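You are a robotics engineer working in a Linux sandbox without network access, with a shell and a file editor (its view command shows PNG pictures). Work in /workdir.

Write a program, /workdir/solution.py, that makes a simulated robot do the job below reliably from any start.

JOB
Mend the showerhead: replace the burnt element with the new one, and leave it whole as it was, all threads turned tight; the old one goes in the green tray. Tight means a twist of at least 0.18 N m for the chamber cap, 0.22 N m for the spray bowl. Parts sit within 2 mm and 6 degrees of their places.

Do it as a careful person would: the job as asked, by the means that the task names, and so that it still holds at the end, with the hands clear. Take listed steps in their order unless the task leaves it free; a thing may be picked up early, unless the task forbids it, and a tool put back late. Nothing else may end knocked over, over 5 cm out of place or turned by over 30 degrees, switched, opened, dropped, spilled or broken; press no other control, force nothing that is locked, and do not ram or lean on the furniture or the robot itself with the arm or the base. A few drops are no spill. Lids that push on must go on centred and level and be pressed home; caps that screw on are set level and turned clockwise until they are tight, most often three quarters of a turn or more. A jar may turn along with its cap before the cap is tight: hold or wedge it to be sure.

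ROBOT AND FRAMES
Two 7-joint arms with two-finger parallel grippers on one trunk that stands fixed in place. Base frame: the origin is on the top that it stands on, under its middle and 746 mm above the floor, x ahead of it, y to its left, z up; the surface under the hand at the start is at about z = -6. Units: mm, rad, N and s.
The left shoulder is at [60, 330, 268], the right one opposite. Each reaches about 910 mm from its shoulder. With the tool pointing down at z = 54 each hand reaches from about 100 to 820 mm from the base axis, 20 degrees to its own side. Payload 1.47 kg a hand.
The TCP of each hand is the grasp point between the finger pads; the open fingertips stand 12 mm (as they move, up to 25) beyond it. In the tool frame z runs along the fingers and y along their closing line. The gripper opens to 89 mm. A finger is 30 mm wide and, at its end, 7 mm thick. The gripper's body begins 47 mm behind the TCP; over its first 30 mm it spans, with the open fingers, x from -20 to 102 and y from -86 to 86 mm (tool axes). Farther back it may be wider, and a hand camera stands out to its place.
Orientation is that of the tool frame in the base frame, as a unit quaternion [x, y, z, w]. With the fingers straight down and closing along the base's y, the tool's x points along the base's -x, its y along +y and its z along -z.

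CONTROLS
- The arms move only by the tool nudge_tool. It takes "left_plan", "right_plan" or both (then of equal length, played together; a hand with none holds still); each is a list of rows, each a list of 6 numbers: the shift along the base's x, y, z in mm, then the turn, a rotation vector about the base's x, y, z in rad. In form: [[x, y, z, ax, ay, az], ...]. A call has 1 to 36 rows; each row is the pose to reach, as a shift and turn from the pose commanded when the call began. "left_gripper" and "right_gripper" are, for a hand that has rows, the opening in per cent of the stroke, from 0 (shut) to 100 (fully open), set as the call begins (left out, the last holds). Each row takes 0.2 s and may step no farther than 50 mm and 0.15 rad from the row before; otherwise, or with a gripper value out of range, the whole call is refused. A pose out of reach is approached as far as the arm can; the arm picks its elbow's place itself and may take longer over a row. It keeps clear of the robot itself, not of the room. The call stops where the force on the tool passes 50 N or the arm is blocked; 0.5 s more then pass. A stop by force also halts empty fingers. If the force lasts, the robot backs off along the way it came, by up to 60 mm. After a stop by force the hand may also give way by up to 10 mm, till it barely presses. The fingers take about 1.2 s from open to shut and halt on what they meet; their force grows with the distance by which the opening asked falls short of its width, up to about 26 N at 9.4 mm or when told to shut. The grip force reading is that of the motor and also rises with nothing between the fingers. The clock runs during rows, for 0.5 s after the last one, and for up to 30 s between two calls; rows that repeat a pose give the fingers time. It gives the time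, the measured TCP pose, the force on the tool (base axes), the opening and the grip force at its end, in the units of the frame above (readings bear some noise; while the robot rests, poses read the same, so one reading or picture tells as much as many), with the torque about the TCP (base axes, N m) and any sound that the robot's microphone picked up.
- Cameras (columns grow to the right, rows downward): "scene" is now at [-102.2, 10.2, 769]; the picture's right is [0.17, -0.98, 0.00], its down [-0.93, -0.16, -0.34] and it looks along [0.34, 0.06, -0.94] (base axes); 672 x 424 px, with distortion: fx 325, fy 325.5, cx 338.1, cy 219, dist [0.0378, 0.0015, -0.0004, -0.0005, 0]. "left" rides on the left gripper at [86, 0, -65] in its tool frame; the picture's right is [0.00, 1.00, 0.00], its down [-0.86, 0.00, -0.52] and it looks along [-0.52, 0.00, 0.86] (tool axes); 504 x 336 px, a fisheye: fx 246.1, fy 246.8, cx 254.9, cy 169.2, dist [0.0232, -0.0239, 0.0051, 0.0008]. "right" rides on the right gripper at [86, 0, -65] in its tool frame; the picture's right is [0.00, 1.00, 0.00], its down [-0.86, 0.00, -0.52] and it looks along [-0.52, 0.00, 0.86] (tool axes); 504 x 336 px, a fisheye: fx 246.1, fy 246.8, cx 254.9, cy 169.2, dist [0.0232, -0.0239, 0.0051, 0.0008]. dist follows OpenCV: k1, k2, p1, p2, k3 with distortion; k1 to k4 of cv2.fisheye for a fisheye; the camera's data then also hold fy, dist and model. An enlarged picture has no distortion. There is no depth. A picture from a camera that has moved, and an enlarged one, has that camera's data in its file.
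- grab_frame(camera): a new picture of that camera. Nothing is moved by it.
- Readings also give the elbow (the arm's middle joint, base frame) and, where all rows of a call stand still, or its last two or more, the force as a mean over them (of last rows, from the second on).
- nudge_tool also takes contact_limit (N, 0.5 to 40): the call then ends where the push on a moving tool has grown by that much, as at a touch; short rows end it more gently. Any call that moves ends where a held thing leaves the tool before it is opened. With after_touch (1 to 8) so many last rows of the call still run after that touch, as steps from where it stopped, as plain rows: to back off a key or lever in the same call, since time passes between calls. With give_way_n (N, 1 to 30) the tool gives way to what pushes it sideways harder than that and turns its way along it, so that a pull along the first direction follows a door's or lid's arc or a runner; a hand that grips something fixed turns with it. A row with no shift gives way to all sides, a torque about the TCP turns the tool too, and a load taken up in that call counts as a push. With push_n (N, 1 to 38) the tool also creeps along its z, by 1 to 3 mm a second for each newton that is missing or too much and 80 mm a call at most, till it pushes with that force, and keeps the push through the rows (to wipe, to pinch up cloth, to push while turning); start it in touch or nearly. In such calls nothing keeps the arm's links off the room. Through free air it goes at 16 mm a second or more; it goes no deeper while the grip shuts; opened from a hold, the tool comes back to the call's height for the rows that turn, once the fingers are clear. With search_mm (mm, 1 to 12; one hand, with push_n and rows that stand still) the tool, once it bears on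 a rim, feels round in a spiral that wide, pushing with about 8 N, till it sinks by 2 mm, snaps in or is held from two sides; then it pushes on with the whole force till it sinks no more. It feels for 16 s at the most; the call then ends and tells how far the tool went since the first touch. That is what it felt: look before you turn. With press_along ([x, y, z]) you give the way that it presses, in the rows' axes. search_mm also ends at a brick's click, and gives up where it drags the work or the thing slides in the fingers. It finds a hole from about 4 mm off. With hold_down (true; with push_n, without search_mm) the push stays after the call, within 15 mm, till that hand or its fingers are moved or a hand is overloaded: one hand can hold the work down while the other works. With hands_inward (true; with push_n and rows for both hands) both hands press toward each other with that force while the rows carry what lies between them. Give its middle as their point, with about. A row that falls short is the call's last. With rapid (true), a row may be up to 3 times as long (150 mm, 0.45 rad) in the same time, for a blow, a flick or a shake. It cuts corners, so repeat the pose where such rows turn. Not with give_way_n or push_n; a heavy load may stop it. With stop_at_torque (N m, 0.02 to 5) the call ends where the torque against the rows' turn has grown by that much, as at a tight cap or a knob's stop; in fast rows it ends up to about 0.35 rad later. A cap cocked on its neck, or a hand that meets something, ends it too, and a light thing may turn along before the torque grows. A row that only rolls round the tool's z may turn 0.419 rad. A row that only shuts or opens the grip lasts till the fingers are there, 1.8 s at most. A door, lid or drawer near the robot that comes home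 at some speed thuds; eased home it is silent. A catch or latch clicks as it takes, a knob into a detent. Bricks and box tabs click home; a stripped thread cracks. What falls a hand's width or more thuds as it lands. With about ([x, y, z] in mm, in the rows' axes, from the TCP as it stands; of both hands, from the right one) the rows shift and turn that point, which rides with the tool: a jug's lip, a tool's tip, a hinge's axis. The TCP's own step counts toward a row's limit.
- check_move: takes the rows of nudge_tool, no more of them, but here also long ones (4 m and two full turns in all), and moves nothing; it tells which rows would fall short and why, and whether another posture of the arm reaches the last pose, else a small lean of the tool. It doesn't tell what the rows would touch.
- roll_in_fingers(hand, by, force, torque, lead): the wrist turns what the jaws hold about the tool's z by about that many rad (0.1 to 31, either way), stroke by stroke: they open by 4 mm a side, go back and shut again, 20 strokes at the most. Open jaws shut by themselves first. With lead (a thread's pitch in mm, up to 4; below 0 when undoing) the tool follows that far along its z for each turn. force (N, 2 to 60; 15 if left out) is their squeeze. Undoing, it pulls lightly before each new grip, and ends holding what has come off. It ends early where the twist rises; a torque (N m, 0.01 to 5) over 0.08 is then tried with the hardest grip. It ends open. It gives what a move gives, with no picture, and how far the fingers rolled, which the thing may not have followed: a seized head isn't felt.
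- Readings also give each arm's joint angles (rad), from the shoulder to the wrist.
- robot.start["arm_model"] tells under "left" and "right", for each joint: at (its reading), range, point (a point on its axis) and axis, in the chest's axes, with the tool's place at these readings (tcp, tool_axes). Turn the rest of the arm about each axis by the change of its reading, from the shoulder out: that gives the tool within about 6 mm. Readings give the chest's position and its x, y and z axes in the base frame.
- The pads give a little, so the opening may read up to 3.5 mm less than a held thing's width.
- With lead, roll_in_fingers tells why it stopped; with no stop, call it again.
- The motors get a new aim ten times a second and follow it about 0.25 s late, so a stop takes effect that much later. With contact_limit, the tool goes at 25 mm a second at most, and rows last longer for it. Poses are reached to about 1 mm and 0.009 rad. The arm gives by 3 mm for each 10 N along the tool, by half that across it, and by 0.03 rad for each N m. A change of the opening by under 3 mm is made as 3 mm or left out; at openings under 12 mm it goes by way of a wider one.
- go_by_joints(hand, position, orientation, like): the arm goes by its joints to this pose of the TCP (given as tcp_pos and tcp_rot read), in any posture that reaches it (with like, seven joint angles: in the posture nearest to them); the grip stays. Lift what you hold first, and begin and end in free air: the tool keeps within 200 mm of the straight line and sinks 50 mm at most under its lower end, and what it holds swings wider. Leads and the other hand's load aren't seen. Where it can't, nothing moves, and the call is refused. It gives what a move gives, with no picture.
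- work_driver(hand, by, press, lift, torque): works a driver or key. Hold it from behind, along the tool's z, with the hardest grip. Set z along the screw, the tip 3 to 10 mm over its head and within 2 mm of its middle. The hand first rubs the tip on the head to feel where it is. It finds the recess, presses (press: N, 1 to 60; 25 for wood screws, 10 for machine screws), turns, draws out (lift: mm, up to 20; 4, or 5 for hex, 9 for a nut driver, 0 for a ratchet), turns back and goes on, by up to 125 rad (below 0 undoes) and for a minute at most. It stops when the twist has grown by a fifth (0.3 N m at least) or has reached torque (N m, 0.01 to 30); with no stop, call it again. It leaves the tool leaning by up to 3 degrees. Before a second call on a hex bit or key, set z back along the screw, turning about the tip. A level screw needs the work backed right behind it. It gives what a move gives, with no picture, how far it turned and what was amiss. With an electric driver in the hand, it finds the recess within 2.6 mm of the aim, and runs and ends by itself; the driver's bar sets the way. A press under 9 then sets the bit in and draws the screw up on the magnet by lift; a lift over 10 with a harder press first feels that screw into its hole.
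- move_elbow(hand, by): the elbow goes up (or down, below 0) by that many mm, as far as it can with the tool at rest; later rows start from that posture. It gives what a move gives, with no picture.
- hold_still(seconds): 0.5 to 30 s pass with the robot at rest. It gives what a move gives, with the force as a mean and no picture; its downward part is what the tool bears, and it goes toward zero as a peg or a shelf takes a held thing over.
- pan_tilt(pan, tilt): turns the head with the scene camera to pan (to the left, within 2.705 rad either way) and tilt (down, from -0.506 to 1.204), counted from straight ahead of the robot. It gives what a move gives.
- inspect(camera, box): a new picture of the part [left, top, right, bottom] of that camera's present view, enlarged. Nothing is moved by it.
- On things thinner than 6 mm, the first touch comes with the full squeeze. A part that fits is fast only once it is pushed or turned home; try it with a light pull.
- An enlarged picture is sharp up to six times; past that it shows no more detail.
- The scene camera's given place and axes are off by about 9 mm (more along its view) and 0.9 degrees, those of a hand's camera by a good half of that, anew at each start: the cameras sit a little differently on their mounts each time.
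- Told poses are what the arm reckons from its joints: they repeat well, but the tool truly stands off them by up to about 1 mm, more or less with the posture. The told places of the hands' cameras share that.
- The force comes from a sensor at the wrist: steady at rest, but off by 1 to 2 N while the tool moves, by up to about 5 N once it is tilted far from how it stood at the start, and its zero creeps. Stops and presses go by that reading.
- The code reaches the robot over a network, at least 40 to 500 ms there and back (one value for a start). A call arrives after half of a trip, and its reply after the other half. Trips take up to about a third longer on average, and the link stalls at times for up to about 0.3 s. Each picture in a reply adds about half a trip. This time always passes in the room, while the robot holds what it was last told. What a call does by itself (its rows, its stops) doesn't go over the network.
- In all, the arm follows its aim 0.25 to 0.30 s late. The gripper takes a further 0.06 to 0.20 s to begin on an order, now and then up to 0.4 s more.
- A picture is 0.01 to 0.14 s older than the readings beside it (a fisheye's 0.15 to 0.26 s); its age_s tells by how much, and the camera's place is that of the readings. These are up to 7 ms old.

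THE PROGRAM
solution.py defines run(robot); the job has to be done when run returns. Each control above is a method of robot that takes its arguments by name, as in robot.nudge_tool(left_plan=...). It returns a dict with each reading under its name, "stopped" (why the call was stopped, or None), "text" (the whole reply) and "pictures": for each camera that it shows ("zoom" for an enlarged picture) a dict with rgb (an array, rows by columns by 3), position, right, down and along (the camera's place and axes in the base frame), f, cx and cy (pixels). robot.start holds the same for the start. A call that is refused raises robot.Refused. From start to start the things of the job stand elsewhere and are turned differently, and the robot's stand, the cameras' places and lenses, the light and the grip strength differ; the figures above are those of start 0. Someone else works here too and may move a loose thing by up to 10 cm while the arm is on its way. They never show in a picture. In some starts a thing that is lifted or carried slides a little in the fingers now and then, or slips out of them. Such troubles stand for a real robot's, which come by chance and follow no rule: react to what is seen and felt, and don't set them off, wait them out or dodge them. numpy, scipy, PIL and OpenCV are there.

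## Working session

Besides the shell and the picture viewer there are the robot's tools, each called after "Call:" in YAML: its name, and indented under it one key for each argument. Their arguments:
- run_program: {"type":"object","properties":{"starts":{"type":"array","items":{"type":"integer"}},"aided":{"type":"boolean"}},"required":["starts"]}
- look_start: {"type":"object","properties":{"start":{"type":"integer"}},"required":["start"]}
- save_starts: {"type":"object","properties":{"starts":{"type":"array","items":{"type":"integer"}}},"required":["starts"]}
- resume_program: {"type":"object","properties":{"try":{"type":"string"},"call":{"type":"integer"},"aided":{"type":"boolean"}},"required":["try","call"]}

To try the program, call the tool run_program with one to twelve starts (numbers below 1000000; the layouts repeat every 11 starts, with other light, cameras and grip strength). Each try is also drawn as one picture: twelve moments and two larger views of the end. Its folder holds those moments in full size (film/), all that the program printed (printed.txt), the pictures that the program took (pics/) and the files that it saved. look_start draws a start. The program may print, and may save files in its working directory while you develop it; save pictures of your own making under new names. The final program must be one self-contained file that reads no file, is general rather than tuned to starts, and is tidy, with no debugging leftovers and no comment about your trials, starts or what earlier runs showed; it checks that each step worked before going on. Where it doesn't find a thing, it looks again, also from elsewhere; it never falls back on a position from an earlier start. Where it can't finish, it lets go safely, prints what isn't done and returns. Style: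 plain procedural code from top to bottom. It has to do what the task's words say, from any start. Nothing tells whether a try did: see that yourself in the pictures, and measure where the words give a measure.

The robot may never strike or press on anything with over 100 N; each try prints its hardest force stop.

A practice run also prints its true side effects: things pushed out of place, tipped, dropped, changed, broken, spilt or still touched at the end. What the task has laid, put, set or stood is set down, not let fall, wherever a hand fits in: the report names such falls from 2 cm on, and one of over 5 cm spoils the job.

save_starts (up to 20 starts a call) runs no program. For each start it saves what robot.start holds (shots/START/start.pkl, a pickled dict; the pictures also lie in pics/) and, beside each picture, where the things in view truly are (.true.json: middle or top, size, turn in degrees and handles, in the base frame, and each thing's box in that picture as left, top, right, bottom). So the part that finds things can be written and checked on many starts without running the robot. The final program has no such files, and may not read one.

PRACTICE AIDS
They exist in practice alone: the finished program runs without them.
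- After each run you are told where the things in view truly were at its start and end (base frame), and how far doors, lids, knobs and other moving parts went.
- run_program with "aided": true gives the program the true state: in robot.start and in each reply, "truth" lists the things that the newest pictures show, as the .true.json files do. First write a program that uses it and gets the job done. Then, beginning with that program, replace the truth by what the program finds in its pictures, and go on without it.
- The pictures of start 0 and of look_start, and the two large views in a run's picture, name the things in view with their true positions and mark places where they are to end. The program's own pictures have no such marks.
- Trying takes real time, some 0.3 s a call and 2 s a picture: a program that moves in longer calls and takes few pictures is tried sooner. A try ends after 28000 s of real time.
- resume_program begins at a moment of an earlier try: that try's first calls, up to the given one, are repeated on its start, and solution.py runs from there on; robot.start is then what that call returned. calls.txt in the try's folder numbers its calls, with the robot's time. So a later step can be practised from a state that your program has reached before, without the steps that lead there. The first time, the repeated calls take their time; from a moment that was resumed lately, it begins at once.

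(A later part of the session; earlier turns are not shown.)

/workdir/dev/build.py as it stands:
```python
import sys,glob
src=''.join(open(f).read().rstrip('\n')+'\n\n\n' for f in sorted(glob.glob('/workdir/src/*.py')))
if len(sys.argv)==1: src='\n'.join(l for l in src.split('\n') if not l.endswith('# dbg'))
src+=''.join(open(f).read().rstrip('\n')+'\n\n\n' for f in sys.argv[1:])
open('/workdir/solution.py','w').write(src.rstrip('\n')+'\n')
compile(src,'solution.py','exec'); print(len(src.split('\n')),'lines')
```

```bash
cd /workdir && cat src/80_handling.py src/83_threads.py src/86_holding.py src/90_job.py
```

```text
# ---------------------------------------------------------------- picking and placing

def lower_until_touch(w, hand, T, beyond, force=2.5):
    """Go down on the vertical through a pose, slowly near it, till the tool's load touches something."""
    if w.pose[hand][2, 3] > T[2, 3] + 7 and not move_straight(w, hand, raised(T, 5), 4, contact_limit=force):
        return True
    settle(w, hand, raised(T, w.pose[hand][2, 3] - T[2, 3]))
    return not move_straight(w, hand, raised(T, -beyond), 0.7, contact_limit=force)


def shut_on(w, hand, width):
    set_fingers(w, hand, 0)
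    return -3.5 < w.opening[hand] - width < 2


def go_down_and_grip(w, hand, T, up, width):
    """Come to a pose from the direction up, and grip. If that fails the hand goes back, open."""
    far, near = (frame(height * up) @ T for height in (LOOK_HEIGHT - 15, 8))
    settle(w, hand, far)
    if move_straight(w, hand, near, 5, contact_limit=4):
        settle(w, hand, near)
        touched = not move_straight(w, hand, T, 3, contact_limit=4)
        if is_at(w, hand, T):
            settle(w, hand, frame(2 * up) @ w.pose[hand] if touched else T)
            w.unloaded[hand] = weigh(w, hand)
            if shut_on(w, hand, width):
                return True
            log(w, 'shut to', w.opening[hand])  # dbg
            set_fingers(w, hand, max(width, w.opening[hand]) + FINGER_PLAY)
    log(w, 'GRIP FAILED', hand, w.opening[hand], w.force[hand], step_between(T, w.pose[hand])[:3])  # dbg
    move_straight(w, hand, raised(far, 15))
    return False


def grip(w, hand, name, way):
    """Look at a part from just above and, if it is where expected, grip it in the way given. True if so."""
    set_fingers(w, hand, way.width + FINGER_PLAY)
    if way.gap < 0 or not travel(w, hand, way.station, LOOK_HEIGHT):
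        w.barred.append(way.station)
        return False
    expected = w.things[name]
    if is_calibrated(w, hand) and not look_closely(w, hand, name):
        w.lost[name] = middle_of(name, expected)
        return False
    seen = w.things[name]
    step = step_between(expected, seen)
    if np.linalg.norm(step[:3]) > 5 or np.linalg.norm(step[3:]) > 0.15:
        return False
    T = pose_at(hand, station_of(hand, seen @ np.linalg.inv(expected) @ pose_at(hand, way.station)))
    up = np.array([0, 0, 1]) if lies(seen) else seen[:3, 2]
    if go_down_and_grip(w, hand, T @ from_step([0, 0, 0, np.arcsin(T[:3, 1] @ up), 0, 0]), up, way.width):
        return True
    if is_astray(w, name, seen):
        w.barred.append(way.station)
    return False


def pick(w, hand, name, way):
    """Grip a part and make it the hand's load. True if the hand has it."""
    if not grip(w, hand, name, way):
        return False
    origin = w.things.pop(name)
    w.load[hand] = SimpleNamespace(name=name, origin=origin, in_tool=np.linalg.inv(w.pose[hand]) @ origin,
                                   width=w.opening[hand])
    return True


def lift(w, hand):
    """Lift the load clear. True if it came along."""
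    name = w.load[hand].name
    on_table = name not in w.mounted and not is_astray(w, name, w.load[hand].origin)
    clear = raised(w.pose[hand], PARTS[name].slide + 12 if on_table else PARTS[name].clear)
    lifted = any(move_straight(w, hand, clear, 5, contact_limit=limit) for limit in (6, 15))
    require(lifted, f'the {name} is caught on something')
    w.mounted = [part for part in w.mounted if part != name]
    return still_holds(w, hand)


def let_go(w, hand):
    w.things = with_loads(w, [hand])
    del w.load[hand]
    set_fingers(w, hand, w.opening[hand] + FINGER_PLAY)
    move_straight(w, hand, raised(w.pose[hand], LOOK_HEIGHT), 12)


def hand_over(w, giver):
    """Turn a load that lay upright in free air, and take it from above with the other hand. True if done."""
    taker, name = OTHER[giver], w.load[giver].name
    for posture in islice(plan_offers(w, giver), 0, 12, 2):
        if rest(w, taker) and take_posture(w, giver, posture):
            log(w, 'offered', posture, load_pose(w, giver)[:3, 3])  # dbg
            w.things[name] = load_pose(w, giver)
            if any(name not in w.lost and pick(w, taker, name, plan_grip(w, taker, name)) for _ in range(4)):
                del w.load[giver]
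                set_fingers(w, giver, w.opening[giver] + FINGER_PLAY)
                move_straight(w, giver, w.pose[giver] @ frame((0, 0, -50)), 10)
                lift(w, taker)
                rest(w, giver)
                return True
            del w.things[name]
            w.lost.pop(name, None)
        if not still_holds(w, giver):
            break
    return False


def lay_down(w, hand):
    """Lay a load as it lay before, but on a free spot, where it can be gripped plainly."""
    load = w.load[hand]
    lowest = apply(load.origin, surface_points(load.name))[:, 2].min()
    on_table = frame((*-middle_of(load.name, load.origin), -lowest)) @ load.origin @ np.linalg.inv(load.in_tool)
    make_way(w, HANDS)
    for place in free_spots(w, load.name):
        stations = stations_round(hand, place, on_table, ANY_WAY)
        laid = [supposing(w, things={**w.things, load.name: pose_at(hand, s) @ load.in_tool}) for s in stations]
        merits = np.array([plan_grip(world, hand, load.name, [0]).merit for world in laid])
        station, gap = roomiest(w, hand, stations[merits >= min(merits.max(), 30)], load.width + FINGER_PLAY)
        if gap > 5 and merits.max() > 23 and travel(w, hand, station, LOOK_HEIGHT):
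            lower_until_touch(w, hand, pose_at(hand, station), 5)
            if still_holds(w, hand):
                let_go(w, hand)
        if not still_holds(w, hand):
            return
    raise RuntimeError(f'there is no place to lay down the {load.name}')


def carry_over(w, hand, place, ways, height, to_body=False):
    """Bring the load above a place on the table or the body. Gives the tool pose that puts it there, or None."""
    load, but = w.load[hand], (w.mounted + ['body']) * to_body
    for attempt in range(5):
        stations = np.vstack([stations_round(hand, place, np.linalg.inv(load.in_tool), count) for count in (2, ways)])
        if to_body and load.name in TIGHT_TWIST:
            stations = stations[(w.site.hold.rolls[0] < stations[:, 3]) & (stations[:, 3] < w.site.hold.rolls[1])]
        favour = 15 if attempt or (to_body and load.name == 'bowl') else 0
        station, gap = roomiest(w, hand, stations, w.opening[hand] + FINGER_PLAY, but, favour)
        arrived = gap > 3 and travel(w, hand, station, height)
        if not still_holds(w, hand) or gap <= 3:
            return None
        if not arrived:
            w.barred.append(station)
            continue
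        place, body = pose_at(hand, station) @ load.in_tool, w.things['body']
        measure_load(w, hand)
        if to_body and load.askew:
            return None
        if to_body and load.name != 'bowl':
            if not look_closely(w, hand, 'body') and not w.holder:
                find(w, 'body', hand)
                make_way(w, HANDS)
            place = w.things['body'] @ np.linalg.inv(body) @ place
        place = upright(*place[:3, 3], yaw_of(place))
        goal = place @ np.linalg.inv(load.in_tool)
        if is_at(w, hand, raised(goal, height), 6, 0.06):
            settle(w, hand, raised(goal, height))
            return goal
    return None


def lay_aside(w, hand):
    """Stand the load on a free spot of the table. True if it is seen to stand there."""
    name = w.load[hand].name
    for place in free_spots(w, name):
        T = carry_over(w, hand, place, ANY_WAY, 70)
        touched = T is not None and lower_until_touch(w, hand, T, 8)
        if not still_holds(w, hand):
            return False
        log(w, 'set down', touched, load_pose(w, hand)[2, 3] - w.table, w.force[hand])  # dbg
        if touched and load_pose(w, hand)[2, 3] < w.table + (45 if w.load[hand].askew else 5):
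            let_go(w, hand)
            return look_closely(w, hand, name)
        if T is not None:
            move_straight(w, hand, raised(T, 70))
    raise RuntimeError(f'there is no place to set down the {name}')


def put_in_tray(w, hand):
    """Lay the load in the tray. True if it is seen to lie there."""
    station, gap = plan_tray(w, hand, w.load[hand].in_tool, w.opening[hand] + FINGER_PLAY)
    if gap < 3:
        lay_aside(w, hand)
        return False
    arrived = travel(w, hand, station, LOOK_HEIGHT)
    if not still_holds(w, hand):
        return tray_is_filled(w, hand)
    if not arrived or not look_closely(w, hand, 'tray'):
        w.barred.append(station)
        if arrived:
            find(w, 'tray', hand)
        return False
    T = pose_at(hand, station)
    off_middle = apply(np.linalg.inv(w.things['tray']) @ T @ w.load[hand].in_tool, (0, 0, 28))
    touched = (np.abs(off_middle[:2]) < (45, 28)).all() and lower_until_touch(w, hand, T, 12)
    log(w, 'tray', station, gap, off_middle, touched, w.pose[hand][2, 3] - T[2, 3])  # dbg
    if not still_holds(w, hand) or not touched or w.pose[hand][2, 3] > T[2, 3] + 12:
        move_straight(w, hand, raised(T, LOOK_HEIGHT))
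        return hand not in w.load and tray_is_filled(w, hand)
    let_go(w, hand)
    w.lost['old element'] = w.things.pop('old element')[:2, 3]
    return tray_is_filled(w, hand)
# ---------------------------------------------------------------- threads and seats

ROLLING_OPENING = 72.0
THREAD_TURN = 9.33


def turn_tool(w, hand, angle, rise=0.0, stride=0.13, **options):
    return nudge(w, hand, np.outer(eased(abs(angle) / stride), [0, 0, rise, 0, 0, angle]), **options)


def roll_of(w, hand):
    return station_of(hand, w.pose[hand])[3]


def regrip(w, hand, angle):
    """Open, roll round the threaded load, and grip it again, squarely and on the body's axis."""
    load, T = w.load[hand], load_pose(w, hand)
    part, axis = PARTS[load.name], w.things['body'][:2, 3]
    station = np.r_[axis, T[2, 3] + part.grip, roll_of(w, hand) + angle, 0]
    push = w.force[hand][2] - w.unloaded[hand]
    nudge(w, hand, [[0, 0, 0.3 * max(push, 0), 0, 0, 0]])
    set_fingers(w, hand, ROLLING_OPENING)
    require(not turn_tool(w, hand, angle, stride=0.3), f'the hand met something as it rolled round the {load.name}')
    settle(w, hand, pose_at(hand, station))
    w.unloaded[hand] = weigh(w, hand)
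    require(shut_on(w, hand, part.width), f'the {load.name} is no longer between the fingers')
    load.in_tool = np.linalg.inv(pose_at(hand, station)) @ upright(*axis, T[2, 3], yaw_of(T))


def comes_off(w, hand):
    """Pull lightly at the threaded load. True if nothing but its weight holds it."""
    T = w.pose[hand]
    rose = move_straight(w, hand, raised(T, 4), 0.7, contact_limit=3)
    log(w, 'pull', rose, w.unloaded[hand] - w.force[hand][2], w.pose[hand][2, 3] - T[2, 3])  # dbg
    if rose and w.unloaded[hand] - weigh(w, hand) < PARTS[w.load[hand].name].weight + 1.2:
        return True
    move_straight(w, hand, T)
    return False


def turning_grip(w, hand, name):
    """The grip on a threaded part that leaves the longest stroke for undoing it."""
    low = w.site.hold.rolls[0]
    stations = stations_round(hand, w.things[name], grips_for(name)[0][0], 64 if PARTS[name].round else 2)
    costs = (stations[:, 3] - low) % (2 * np.pi) + 10 * is_barred(w, stations)
    return SimpleNamespace(station=stations[costs.argmin()], width=PARTS[name].width, gap=1)


def unscrew(w, hand):
    """Turn the load off its neck."""
    name, turned = w.load[hand].name, 0
    while turned < 10 * np.pi:
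        angle = np.clip(w.site.hold.rolls[1] - roll_of(w, hand), 0.05, np.pi)
        stopped = turn_tool(w, hand, angle, THREAD_PITCH * angle / (2 * np.pi), stop_at_torque=1.5)
        log(w, 'undo', angle, stopped, w.force[hand], w.twist[hand], w.pose[hand][:3, 3])  # dbg
        require(not stopped, f'the {name} does not turn')
        turned += angle
        if turned > 1.4 * np.pi and comes_off(w, hand):
            return
        regrip(w, hand, -np.pi)
    raise RuntimeError(f'the {name} does not come off')


def screw_tight(w, hand):
    """Turn the load, which rests on its neck, clockwise. True once it takes the twist asked for."""
    name, turned, slowly_until = w.load[hand].name, 0, 0
    held_at = np.linalg.inv(w.load[hand].in_tool)[:3, 3]
    if np.linalg.norm(held_at - (0, 0, PARTS[name].grip)) > 2.5 or abs(w.pose[hand][2, 0]) > 0.04:
        regrip(w, hand, 0)
    while turned < 10 * np.pi:
        roll = roll_of(w, hand)
        room = roll - w.site.hold.rolls[0]
        if room < 0.1:
            regrip(w, hand, np.pi)
            continue
        if turned < slowly_until:
            turn_tool(w, hand, -0.05, stride=0.025)
            if w.twist[hand] >= TIGHT_TWIST[name]:
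                log(w, 'tight', turned, w.twist[hand], w.force[hand])  # dbg
                return True
        elif turn_tool(w, hand, -min(np.pi, room), stride=0.1, push_n=4, stop_at_torque=0.08):
            slowly_until = turned + roll - roll_of(w, hand) + 0.7
        turned += max(roll - roll_of(w, hand), 0.02)
        log(w, 'do up', turned, w.force[hand], w.twist[hand], w.pose[hand][:3, 3])  # dbg
    return False


def off_seat(w, hand):
    """How far the load stands above its seat."""
    return load_pose(w, hand)[2, 3] - seat_of(w, w.load[hand].name)[2, 3]


def is_seated(w, hand, name):
    """Look whether a part that was just let go sits in its place; in doubt, also from other sides."""
    for roll in (None, -1.0, 1.0):
        if roll is None or hover(w, hand, apply(seat_of(w, name), (0, 0, PARTS[name].grip)), 200, roll=roll):
            if name != 'bowl':
                look_closely(w, hand, 'body')
            seat = seat_of(w, name)
            T = spot(w, hand, name, seat[:2, 3], CLOSE_BY, tilt=0.02)
            log(w, 'SEAT', name, *([None] if T is None else (T[:3, 3] - seat[:3, 3], np.degrees(tilt_of(T)))))  # dbg
            if T is not None and np.abs(T[:3, 3] - seat[:3, 3]).max() < 3 and tilt_of(T) < 0.08:
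                return True
    return False


def mount(w, hand):
    """Put the load in its place on the body. True if it is there; if it jams, the hand takes it up again."""
    name, T = w.load[hand].name, None
    held_squarely = w.opening[hand] < PARTS[name].width + 5 and tilt_of(w.load[hand].in_tool) > np.pi - 0.2
    if name not in TIGHT_TWIST or (w.holder and held_squarely):
        T = carry_over(w, hand, seat_of(w, name), 2 if 'element' in name else ANY_WAY, PARTS[name].clear, True)
    if T is None:
        if hand in w.load:
            lay_aside(w, hand)
        return False
    lower_until_touch(w, hand, raised(T, 9), 12)
    if not still_holds(w, hand):
        return False
    log(w, 'touch', name, off_seat(w, hand), w.force[hand])  # dbg
    w.mounted.append(name)
    if off_seat(w, hand) > (8 if name in TIGHT_TWIST else 3):
        nudge(w, hand, np.zeros((5, 6)), push_n=8, search_mm=4)
        log(w, 'searched', name, off_seat(w, hand), w.force[hand])  # dbg
    if name in TIGHT_TWIST:
        tight = screw_tight(w, hand)
        home = tight and off_seat(w, hand) < 3
        if not home:
            unscrew(w, hand)
    else:
        nudge(w, hand, np.zeros((5, 6)), push_n=8)
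        home = off_seat(w, hand) < 3
    log(w, 'seated', name, off_seat(w, hand), w.force[hand])  # dbg
    if not home:
        lift(w, hand)
        return False
    let_go(w, hand)
    return is_seated(w, hand, name)
# ---------------------------------------------------------------- the showerhead as a whole

def shift_showerhead(w, goal):
    """Slide the closed showerhead by its rib to another pose, or as near to it as the arms can."""
    for _ in range(5):
        step = step_between(w.things['body'], goal)
        ways = {hand: plan_shift(w, hand, goal, 4) for hand in HANDS}
        hand = max(HANDS, key=lambda hand: ways[hand].merit - w.cameras[hand].doubt)
        if len(ways[hand].stations) < 2 or (np.linalg.norm(step[:2]) < 8 and abs(step[5]) < 0.06):
            return
        if calibrate(w, hand) and grip(w, hand, 'bowl', plan_shift(w, hand, goal, 4)):
            start = w.pose[hand]
            way = [pose_at(hand, above(station, 0.5)) for station in plan_shift(w, hand, goal, 4).stations]
            while way and not (is_at(w, hand, way[0]) and within_reach(w, hand, way + [raised(way[-1], LOOK_HEIGHT)])):
                way.pop()
            play(w, hand, way, contact_limit=8)
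            log(w, 'shifted', len(way), w.force[hand], w.twist[hand])  # dbg
            move_showerhead(w, w.pose[hand] @ np.linalg.inv(start))
            set_fingers(w, hand, PARTS['bowl'].width + FINGER_PLAY)
            move_straight(w, hand, raised(w.pose[hand], LOOK_HEIGHT), 12)
            look_closely(w, hand, 'bowl')
        rest(w, hand)
        if 'bowl' in w.lost:
            locate_showerhead(w)


def release_pipe(w):
    hand, w.holder = w.holder, None
    if hand:
        set_fingers(w, hand, HOLD_OPENING)
        move_straight(w, hand, w.pose[hand] @ frame((0, 0, -50)), 10)
        rest(w, hand)


def hold_pipe(w):
    """Grip the pipe with the hand that doesn't work. True if it holds."""
    hand, hold = OTHER[w.site.worker], w.site.hold
    T = hold_pose(w.things['body'], *hold.lean)
    rest(w, w.site.worker)
    set_fingers(w, hand, HOLD_OPENING)
    before = nearest_posture(hand, T @ frame((0, 0, -50)), hold.posture)
    if before is None or not take_posture(w, hand, before):
        rest(w, hand)
        return False
    w.holder = hand
    if move_straight(w, hand, T, 5, contact_limit=6):
        settle(w, hand, T)
        if shut_on(w, hand, 22):
            log(w, 'hold', w.opening[hand], w.force[hand], w.posture[hand], hold.posture)  # dbg
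            return True
    release_pipe(w)
    return False


def take_hold(w):
    """See to it that the showerhead stands where both arms have room, and is held there."""
    if w.holder and apart(w.things['body'], w.site.body) < 10:
        return
    release_pipe(w)
    for attempt in range(6):
        make_way(w, HANDS)
        site = plan_site(w, 10 if attempt else 4)
        require(site is not None, 'there is no room to hold and turn the showerhead')
        log(w, 'site', site.worker, step_between(w.things['body'], site.body), site.hold.gap)  # dbg
        w.site = site
        if site.away:
            shift_showerhead(w, site.body)
        elif calibrate(w, site.worker) and hold_pipe(w):
            return
        elif 'bowl' in w.mounted:
            locate_showerhead(w)
        else:
            find(w, 'body')
    raise RuntimeError('the showerhead can not be held by its pipe')
# ---------------------------------------------------------------- the job

def hand_for(w, name):
    """The hand that is to take a part: if it has room the working one, but the other one for a part that lies."""
    first = OTHER[w.site.worker] if lies(w.things[name]) else w.site.worker
    make_way(w, [OTHER[first]])
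    if is_screwed_on(w, name) or (first == w.site.worker and plan_grip(w, first, name, [0]).gap > 3):
        return first
    make_way(w, HANDS)
    release_pipe(w)
    ways = {hand: plan_grip(w, hand, name) for hand in HANDS}
    hand = max(HANDS, key=lambda hand: (ways[hand].gap > 0, ways[hand].merit + 8 * (hand == first)))
    require(ways[hand].gap > 0, f'neither hand has room to take the {name}')
    if not is_astray(w, 'bowl', w.things['bowl']):
        calibrate(w, OTHER[w.site.worker])
    return hand


def fetch(w, name):
    """Try to take a part into a hand, upright, from wherever it is."""
    if name in w.lost:
        find(w, name, w.site.worker)
    hand, fallen = hand_for(w, name), lies(w.things[name])
    if name in TIGHT_TWIST and hand == w.site.worker and not is_astray(w, name, w.things[name]):
        take_hold(w)
        hand = w.site.worker
    make_way(w, [OTHER[hand]])
    way = turning_grip(w, hand, name) if is_screwed_on(w, name) else plan_grip(w, hand, name)
    if pick(w, hand, name, way):
        if is_screwed_on(w, name):
            unscrew(w, hand)
        if lift(w, hand) and fallen and not (way.plain and hand_over(w, hand)) and hand in w.load:
            lay_down(w, hand)


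def move_part(w, name, deliver):
    """Fetch a part and deliver it, starting over from where things stand till that has worked."""
    for _ in range(20):
        if not w.load:
            fetch(w, name)
        for hand in list(w.load):
            if deliver(w, hand):
                w.lost.pop(name, None)
                return
    raise RuntimeError(f'the {name} could not be brought to its place')


def withdraw(w):
    """Free the hands and take them away. A part that is on the body stays there, any other goes on the table."""
    for hand, load in list(w.load.items()):
        (let_go if load.name in w.mounted else lay_down if lies(load.origin) else lay_aside)(w, hand)
    make_way(w, HANDS)
    release_pipe(w)


def run(robot):
    w = SimpleNamespace(robot=robot, pose={}, posture={}, opening={}, force={}, twist={}, unloaded={}, cameras={},
                        things={}, mounted=['old element', 'cap', 'disc', 'bowl'], lost={}, load={}, unknown=[],
                        table=-5.0, holder=None, barred=[], seat_yaw={})
    take_readings(w, robot.start)
    note_cameras(w, robot.start['pictures'])
    w.aim = dict(w.pose)
    steps = [('take off the spray bowl', 'bowl', lay_aside),
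             ('take off the baffle disc', 'disc', lay_aside),
             ('take off the chamber cap', 'cap', lay_aside),
             ('lay the burnt element in the tray', 'old element', put_in_tray),
             ('plug in the new element', 'new element', mount),
             ('screw the chamber cap tight', 'cap', mount),
             ('put back the baffle disc', 'disc', mount),
             ('screw the spray bowl tight', 'bowl', mount)]
    try:
        survey(w)
        home = w.things['body']
        w.seat_yaw['bowl'] = yaw_of(w.things['bowl']) - yaw_of(home) + THREAD_TURN
        take_hold(w)
        while steps:
            move_part(w, *steps[0][1:])
            del steps[0]
        withdraw(w)
        shift_showerhead(w, home)
    except (RuntimeError, robot.Refused) as trouble:
        print(f'Stopped: {trouble}.')
        try:
            withdraw(w)
        except (RuntimeError, robot.Refused) as trouble:
            print(f'The hands are not clear: {trouble}.')
    except Exception:  # dbg
        crashed()  # dbg
    print('Not done: ' + ', '.join(step[0] for step in steps) + '.' if steps else 'The showerhead is mended.')
    report(w)  # dbg
```

```bash
cd /workdir && python3 dev/build.py dev/dbg.py dev/topple.py && cat dev/dbg.py && cat dev/lg.sh && df -h /workdir | tail -1
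```

```text
2252 lines
import pickle, time, sys
np.set_printoptions(precision=2, suppress=True, linewidth=250)
DBG = SimpleNamespace(log=open('log.txt', 'w'), clock=0, calls=0, truth={}, shots=[], states={}, near=(999,), low=(999,))
def log(w, *a):
    print(f'{DBG.calls:3d} {DBG.clock:6.1f}', *[round(float(x), 2) if isinstance(x, (float, np.floating)) else x for x in a], file=DBG.log, flush=True)
NAMES = {'showerhead body': 'body', 'spray bowl': 'bowl', 'chamber cap': 'cap', 'baffle disc': 'disc', 'burnt element': 'old element', 'new element': 'new element', 'tray': 'tray', 'small wooden block': 'block', 'showerhead leaflet': 'leaflet'}
def true_pose(t):
    n = NAMES[t['name']]; c = np.array(t['centre'], float); y = np.radians(t['yaw']); z = t['foot_top_z'][0]
    if n == 'body':
        d = y+np.pi; return upright(c[0]-38.5*np.cos(d), c[1]-38.5*np.sin(d), z, wrap(d))
    return upright(c[0], c[1], z, wrap(y+(np.pi/2 if n in ('bowl', 'old element', 'new element', 'leaflet') else 0)))
def note_truth(r):
    DBG.now = {NAMES[t['name']]: t for t in r.get('truth', []) if t['name'] in NAMES}
    for t in r.get('truth', []):
        if t['name'] == 'green tray' and 'top' in t: DBG.now['tray'] = dict(name='tray', centre=t['top'], yaw=t['yaw'], tilt=0, foot_top_z=[t['top'][2]-4, t['top'][2]+24])
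    DBG.truth.update(DBG.now)
_command = command
def command(w, control, **arguments):
    if not DBG.calls: note_truth(w.robot.start)
    DBG.calls += 1
    r = _command(w, control, **arguments)
    DBG.clock = r.get('clock', DBG.clock)
    if control in ('nudge_tool', 'go_by_joints', 'move_elbow'):
        DBG.states[DBG.calls] = dict(control=control, arguments=arguments, w=pickle.dumps({k: v for k, v in vars(w).items() if k != 'robot'}))
        if 'leant' in r['text']: print('LEANT', DBG.calls, control, [l for l in r['text'].split('\n') if 'leant' in l][0][:70])
    if control in ('nudge_tool', 'go_by_joints') and 'leaflet' in w.things:
        for h in HANDS:
            c, rad = present_balls(w, h); g = (distance_to(solids_of({'leaflet': w.things['leaflet']}), c)-rad)[0]
            DBG.near = min(DBG.near, (round(g.min()), int(g.argmin()), DBG.calls)); DBG.low = min(DBG.low, (round((c[0, :13, 2]-rad[:13]).min()), DBG.calls))
    if r.get('pictures'):
        note_truth(r)
    if control == 'inspect':
        c = dict(r['pictures']['zoom']); c['rgb'] = cv2.imencode('.png', c['rgb'])[1]
        fr = sys._getframe(2); tag = fr.f_code.co_name+' '+str(fr.f_locals.get('name', ''))
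        DBG.shots.append(dict(tag=tag, by=sys._getframe(3).f_code.co_name, near=fr.f_locals.get('near'), radius=fr.f_locals.get('radius'), table=w.table, camera=arguments['camera'], pic=c, fix=w.cameras[arguments['camera']].fix, doubt=w.cameras[arguments['camera']].doubt, pose=dict(w.pose), posture=dict(w.posture), opening=dict(w.opening), truth=dict(DBG.truth), call=DBG.calls, mounted=list(w.mounted), things=dict(w.things), load={h: vars(l).copy() for h, l in w.load.items()}))
    ex = [l for l in r['text'].split('\n') if not l.startswith(('left_', 'right_', 'clock', 'chest', 'head', 'stops so far')) and 'joints allow' not in l]
    if ex and control not in ('inspect', 'grab_frame') and 'every row is in reach' not in r['text']: log(w, '     >', control, ' | '.join(ex).replace("the force on the tool changed by as much as was asked; the commanded pose now lies on the row's line, as far along as the tool got", 'touch')[:300])
    return r
def report(w):
    command(w, 'grab_frame', camera='scene')
    for n, t in DBG.truth.items(): log(w, n, t['centre'], t['yaw'], t['tilt'], t['foot_top_z'])
    pickle.dump(DBG.shots, open('shots.pkl', 'wb')); pickle.dump(DBG.states, open('states.pkl', 'wb'))
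    T = DBG.truth
    if 'body' in T:
        b = true_pose(T['body'])
        print('END', *[f"{n[:4]}{(np.array(T[n]['centre'])-b[:3,3]).round().astype(int)}t{T[n]['tilt']}" for n in ('new element', 'bowl') if n in T], 'old t', T.get('old element', {}).get('tilt'), DBG.near, DBG.low, 'cpu', round(time.process_time()))
def log_seen(w, name, before, T):
    e = ''
    if name in DBG.truth:
        d = step_between(true_pose(DBG.truth[name]), T); e = ('err', d[:3], round(float(np.degrees(wrap(yaw_of(T)-yaw_of(true_pose(DBG.truth[name])), 2*np.pi/SYMMETRY.get(name, 2)))), 1), 'tilt', DBG.truth[name]['tilt'])
        if name in PARTS and (is_astray(w, name, T) or DBG.truth[name]['tilt'] > 3):
            H = max(s.at[2, 3]+s.half[2] for s in SOLIDS[name]); e = ('ASTRAY err', apply(T, (0, 0, H/2))-DBG.truth[name]['centre'], 'tilt', np.degrees(tilt_of(T)), DBG.truth[name]['tilt'])
    log(w, 'SEEN', name, step_between(before, T)[:3], *e)
    if apart(before, T) > 30: print('MOVED', name, step_between(before, T)[:2].round(), DBG.clock)
def log_held(w, hand, seen):
    l = w.load[hand]; e = ''
    if l.name in DBG.now:
        t = DBG.now[l.name]; H = max(s.at[2, 3]+s.half[2] for s in SOLIDS[l.name])
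        d = (np.array(t['centre'])-apply(w.pose[hand] @ l.in_tool, (0, 0, H/2))) @ w.pose[hand][:3, :3]; e = ('true', d, t['tilt'])
        if np.linalg.norm(d) > 3.5 or t['tilt'] > 2: print('SLID', l.name, d, t['tilt'], DBG.clock)
        if seen is not None: e = ((apply(seen, (0, 0, H/2))-apply(w.pose[hand] @ l.in_tool, (0, 0, H/2))) @ w.pose[hand][:3, :3], np.degrees(tilt_of(seen)))+e
    log(w, 'HELD', l.name, *e)
def crashed():
    import traceback
    t = traceback.extract_tb(sys.exc_info()[2])
    print('CRASH', repr(sys.exc_info()[1])[:150], ' < '.join(f'{f.name}:{f.lineno}' for f in t[::-1][:6]))
def log_slip(w, hand):
    l = w.load[hand]; T = load_pose(w, hand)
    command(w, 'hold_still', seconds=1); command(w, 'grab_frame', camera=hand); t = DBG.now.get(l.name, {})
    print('SLIP at', T[:3, 3].round(), 'now', t.get('centre'), 'tilt', t.get('tilt'), DBG.clock)
#!/bin/bash
# usage: lg.sh start pattern
d=$(ls -d /workdir/runs/*_start$1 | tail -1); grep -E "$2" $d/log.txt | cut -c1-${3:-150}
/dev/vda        252G  7.1G   75G   9% /
```

Call:
run_program:
  starts: [66,73,76,77,79,81]
  aided: true

```text
start 66: the program ran to its end; ended at 944 s after 541 calls; force stops 0; side effects: none; picture: runs/040_start66/film.png
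truly, at the start (base frame, mm): showerhead body middle [184.0, 90.0, 30.0], turned -102.0 degrees; new element middle [287.0, 79.0, 30.0], turned -155.0 degrees; spray bowl middle [176.0, 53.0, 89.0], turned -102.0 degrees; green tray top [107.0, -146.0, 3.0], turned -124.0 degrees; showerhead leaflet middle [458.0, 41.0, 132.0], turned -102.0 degrees; small wooden block middle [236.0, -103.0, 6.0], turned -97.0 degrees; tray middle [107.0, -146.0, 13.0], turned -124.0 degrees
truly, at the end (base frame, mm): showerhead body middle [182.0, 93.0, 30.0], turned -102.0 degrees; new element middle [174.0, 55.0, 57.0], turned -101.0 degrees; spray bowl middle [174.0, 55.0, 89.0], turned -104.0 degrees; burnt element middle [105.0, -144.0, 18.0], turned -105.0 degrees; green tray top [107.0, -141.0, 3.0], turned -126.0 degrees
SLID bowl [-0.55  0.37  3.5 ] 0 216.0
SLID cap [ 0.51  0.24 14.2 ] 1 326.2
TOPPLED [285.0, 74.0, 14.0] 95 21 249
MOVED new element [ -7. -36.] 447.6
HANDED True ['right'] 298 358
The showerhead is mended.
END new [ 0  0 58]t0 bowl[ 0  0 90]t0 old t 95 (22, 21, 133) (177, 55) cpu 104

start 73: the program ran to its end; ended at 1369 s after 709 calls; force stops 0; side effects: none; picture: runs/040_start73/film.png
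truly, at the start (base frame, mm): showerhead body middle [165.0, 142.0, 30.0], turned -52.0 degrees; new element middle [104.0, -15.0, 30.0], turned 155.0 degrees; spray bowl middle [189.0, 111.0, 89.0], turned -52.0 degrees; green tray top [74.0, -152.0, 3.0], turned -104.0 degrees; showerhead leaflet middle [388.0, 127.0, 132.0], turned -88.0 degrees; small wooden block middle [213.0, -25.0, 6.0], turned -89.0 degrees
truly, at the end (base frame, mm): showerhead body middle [165.0, 142.0, 30.0], turned -52.0 degrees; new element middle [189.0, 111.0, 57.0], turned 129.0 degrees; spray bowl middle [189.0, 111.0, 89.0], turned -51.0 degrees; burnt element middle [70.0, -150.0, 18.0], turned -87.0 degrees; green tray top [73.0, -146.0, 3.0], turned -106.0 degrees
TOPPLED [139.0, -39.0, 14.0] 95 8 286
MOVED new element [ 61. -40.] 631.0
MOVED bowl [ 38. -78.] 719.0
HANDED True ['right'] 390 421
SLID new element [-0.94 -0.08  8.41] 2 870.0
SLID new element [ 2.09  0.28 -4.16] 3 872.4
The showerhead is mended.
END new [ 0 -1 58]t0 bowl[ 0 -1 90]t0 old t 95 (25, 21, 159) (172, 51) cpu 223

start 76: the program ran to its end; ended at 1305 s after 692 calls; force stops 0; side effects: none; picture: runs/040_start76/film.png
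truly, at the start (base frame, mm): showerhead body middle [147.0, -132.0, 28.0], turned 90.0 degrees; new element middle [140.0, 18.0, 28.0], turned 32.0 degrees; spray bowl middle [147.0, -93.0, 86.0], turned 90.0 degrees; green tray top [193.0, 136.0, 1.0], turned 55.0 degrees; tray middle [193.0, 136.0, 11.0], turned 55.0 degrees
truly, at the end (base frame, mm): showerhead body middle [148.0, -132.0, 28.0], turned 90.0 degrees; new element middle [148.0, -94.0, 55.0], turned -90.0 degrees; chamber cap middle [148.0, -93.0, 76.0], turned 121.0 degrees; spray bowl middle [148.0, -93.0, 87.0], turned 92.0 degrees; burnt element middle [197.0, 140.0, 15.0], turned -58.0 degrees; green tray top [193.0, 136.0, 1.0], turned 55.0 degrees
TOPPLED [251.0, 40.0, 11.0] 95 1 292
MOVED new element [79. 19.] 529.6
HANDED True ['left'] 473 504
The showerhead is mended.
END new [ 0  0 58]t0 bowl[ 0  0 90]t0 old t 95 (37, 21, 619) (78, 261) cpu 201

start 77: the program ran to its end; ended at 881 s after 493 calls; force stops 0; side effects: none; picture: runs/040_start77/film.png
truly, at the start (base frame, mm): showerhead body middle [184.0, 90.0, 22.0], turned -102.0 degrees; new element middle [287.0, 79.0, 22.0], turned -155.0 degrees; spray bowl middle [176.0, 53.0, 81.0], turned -102.0 degrees; green tray top [107.0, -146.0, -5.0], turned -124.0 degrees; showerhead leaflet middle [458.0, 41.0, 124.0], turned -102.0 degrees; small wooden block middle [236.0, -103.0, -2.0], turned -97.0 degrees; tray middle [107.0, -146.0, 5.0], turned -124.0 degrees
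truly, at the end (base frame, mm): showerhead body middle [183.0, 91.0, 22.0], turned -102.0 degrees; new element middle [176.0, 53.0, 49.0], turned -101.0 degrees; spray bowl middle [175.0, 53.0, 81.0], turned -101.0 degrees; burnt element middle [103.0, -141.0, 10.0], turned -103.0 degrees; green tray top [107.0, -140.0, -5.0], turned -125.0 degrees
TOPPLED [275.0, 82.0, 6.0] 95 24 249
MOVED new element [-33.  26.] 435.9
HANDED True ['right'] 296 319
The showerhead is mended.
END new [ 1  0 58]t0 bowl[ 0  0 90]t0 old t 95 (23, 21, 440) (177, 222) cpu 97

start 79: the program ran to its end; ended at 932 s after 462 calls; force stops 0; side effects: none; picture: runs/040_start79/film.png
truly, at the start (base frame, mm): showerhead body middle [137.0, 131.0, 24.0], turned -102.0 degrees; new element middle [341.0, -84.0, 24.0], turned 23.0 degrees; spray bowl middle [129.0, 94.0, 83.0], turned -102.0 degrees; green tray top [60.0, -163.0, -3.0], turned -120.0 degrees; showerhead leaflet middle [439.0, 200.0, 126.0], turned -97.0 degrees; small wooden block middle [233.0, -58.0, 0.0], turned -92.0 degrees
truly, at the end (base frame, mm): showerhead body middle [170.0, 131.0, 24.0], turned -102.0 degrees; new element middle [442.0, -208.0, 8.0], turned -63.0 degrees; baffle disc middle [148.0, -56.0, 2.0], turned -135.0 degrees; chamber cap middle [267.0, 35.0, 21.0], turned 91.0 degrees; spray bowl middle [282.0, -192.0, 38.0], turned 135.0 degrees; burnt element middle [59.0, -161.0, 12.0], turned -53.0 degrees; green tray top [59.0, -163.0, -3.0], turned -120.0 degrees; small wooden block middle [232.0, -59.0, 0.0], turned -94.0 degrees; showerhead leaflet middle [439.0, 200.0, 126.0], turned -97.0 degrees; tray middle [59.0, -163.0, 7.0], turned -120.0 degrees
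The bowl slipped out of the right hand.
SLIP at [164.  94. 136.] now [163.0, 94.0, 89.0] tilt 0 371.9
SLID bowl [0.01 0.54 5.05] 0 418.7
TOPPLED [349.0, -115.0, 8.0] 95 2 347
MOVED new element [-13. -53.] 697.5
HANDED True ['right'] 394 447
SLID new element [ 5.35  0.45 -5.17] 2 907.5
Stopped: neither hand has room to take the new element.
Not done: plug in the new element, screw the chamber cap tight, put back the baffle disc, screw the spray bowl tight.
END new [ 280 -301   15]t95 bowl[ 120 -285   45]t0 old t 95 (19, 21, 385) (171, 54) cpu 136

start 81: the program ran to its end; ended at 1183 s after 591 calls; force stops 0; side effects: none; picture: runs/040_start81/film.png
truly, at the start (base frame, mm): showerhead body middle [223.0, 275.0, 28.0], turned -137.0 degrees; new element middle [370.0, -56.0, 28.0], turned -91.0 degrees; spray bowl middle [194.0, 249.0, 87.0], turned -137.0 degrees; green tray top [139.0, -124.0, 1.0], turned -92.0 degrees; showerhead leaflet middle [484.0, 226.0, 130.0], turned -95.0 degrees; small wooden block middle [246.0, 11.0, 4.0], turned -96.0 degrees; tray middle [139.0, -124.0, 11.0], turned -92.0 degrees
truly, at the end (base frame, mm): showerhead body middle [223.0, 275.0, 28.0], turned -138.0 degrees; new element middle [195.0, 250.0, 55.0], turned 43.0 degrees; spray bowl middle [195.0, 249.0, 87.0], turned -135.0 degrees; burnt element middle [144.0, -128.0, 15.0], turned 94.0 degrees; green tray top [139.0, -124.0, 1.0], turned -92.0 degrees
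TOPPLED [338.0, 36.0, 12.0] 95 19 346
MOVED new element [-27.  61.] 698.1
HANDED True ['right'] 379 399
The showerhead is mended.
END new [ 1  1 58]t0 bowl[ 1  0 90]t0 old t 95 (5, 24, 376) (174, 322) cpu 117
```

```bash
cd /workdir && awk '$1>=385' runs/040_start79/log.txt | grep -v settle | cut -c1-170 | head -70
```

```text
385  774.7 travel left 11 [ 349.44 -115.36   79.9     1.78    0.  ] True
386  774.7 best fit new element True 1.3
386  774.7 SEEN new element [-0.69 -0.09  1.98] ASTRAY err [ 0.11 -0.86 -1.75] tilt 96.84 95
397  811.0 offered [-1.65  0.8   0.54  1.72  0.04  2.37 -2.74] [170.54 110.29 170.36]
398  812.2 NO ROUTE right [177.24 110.13 307.04  -1.31  -0.55]
402  820.3 swing right False [177.24 110.13 307.04  -1.31  -0.55]
404  820.3 best fit new element False 0
409  831.9 offered [-1.61  0.75  0.66  1.59  0.3   2.51 -2.48] [240.01 109.9  260.94]
411  833.1      > check_move right hand would fall short: row 28, 29 (row 28: the arm would meet the other arm; short by 15.0 mm and 0.0 rad; another posture of the arm r
412  833.1      > check_move right hand would fall short: row 28, 29 (row 28: the arm would meet the other arm; short by 15.0 mm and 0.0 rad; another posture of the arm r
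413  833.1      > check_move right hand would fall short: row 28, 29 (row 28: the arm would meet the other arm; short by 15.0 mm and 0.0 rad; another posture of the arm r
413  833.1 NO ROUTE right [243.5  109.95 396.76  -1.17  -0.3 ]
418  840.8      > check_move right hand would fall short: row 13, 14 (row 13: the arm would meet the other arm; short by 15.0 mm and 0.0 rad; another posture of the arm r
419  840.8      > check_move right hand would fall short: row 15, 16 (row 15: the arm would meet the other arm; short by 15.0 mm and 0.0 rad; another posture of the arm r
420  840.8      > check_move right hand would fall short: row 15, 16 (row 15: the arm would meet the other arm; short by 15.0 mm and 0.0 rad; another posture of the arm r
420  840.8 NO ROUTE right [243.5  109.95 396.76  -1.17  -0.3 ]
423  848.2 travel right 13 [246.97 109.96 397.6   -1.17  -0.55] True
424  848.2 best fit new element False 0
429  859.1 offered [-1.52  0.66  0.18  1.84  0.51  2.22 -2.74] [240.07 110.03 169.5 ]
430  861.1 NO ROUTE right [242.85 108.57 305.33   1.44   0.29]
437  872.9 swing right False [242.85 108.57 305.33   1.44   0.29]
439  872.9 best fit new element True 1.49
439  872.9 SEEN new element [-1.82 -0.71 -0.49] ASTRAY err [-0.92 -0.43 -2.01] tilt 2.08 2
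447  890.0      > nudge_tool right hand out of reach, approached as far as the arm can: row 12 (row 12: the arm would meet the other arm; short by 5.0 mm and 0.0 rad)
447  890.0 NO ROUTE left [310. 500. 400.   0.   0.]
451  904.5 swing right True [358.75 -83.55 138.07  -2.66   0.3 ]
453  904.5 best fit new element True 1.23
453  904.5 HELD new element [-5.26  0.26  3.57] 0.15 true [-0.14  0.06 -2.1 ] 2
455  907.5 travel right 3 [357.29 -87.31 143.01  -2.65   0.29] True
456  907.5 best fit new element True 1.11
456  907.5 HELD new element [ 0.65  0.13 -0.18] 0.29 true [ 5.35  0.45 -5.17] 2
458  917.1      > nudge_tool stopped in row 18 (right hand): touch
458  917.1 set down True -4.64 [ 0.  -0.1  0.2]
461  920.7 best fit new element False 0
461  920.7 NO ROUTE left [310. 500. 400.   0.   0.]
461  920.7 NO ROUTE left [310. 500. 400.   0.   0.]
461  920.7 NO ROUTE right [ 310. -500.  400.    0.    0.]
461  920.7 NO ROUTE left [310. 500. 400.   0.   0.]
461  920.7 NO ROUTE right [ 310. -500.  400.    0.    0.]
462  920.7 body [170.0, 131.0, 24.0] -102.0 0 [-7.0, 55.0]
462  920.7 new element [442.0, -208.0, 8.0] -63.0 95 [-13.0, 28.0]
462  920.7 bowl [282.0, -192.0, 38.0] 135.0 0 [-7.0, 82.0]
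462  920.7 leaflet [439.0, 200.0, 126.0] -97.0 0 [-7.0, 258.0]
462  920.7 block [232.0, -59.0, 0.0] -94.0 0 [-7.0, 7.0]
462  920.7 tray [59.0, -163.0, -3.0] -120.0 0 [-7.0, 21.0]
462  920.7 disc [148.0, -56.0, 2.0] -135.0 0 [-7.0, 10.0]
462  920.7 cap [267.0, 35.0, 21.0] 91.0 0 [-7.0, 48.0]
462  920.7 old element [59.0, -161.0, 12.0] -53.0 95 [-10.0, 33.0]
```

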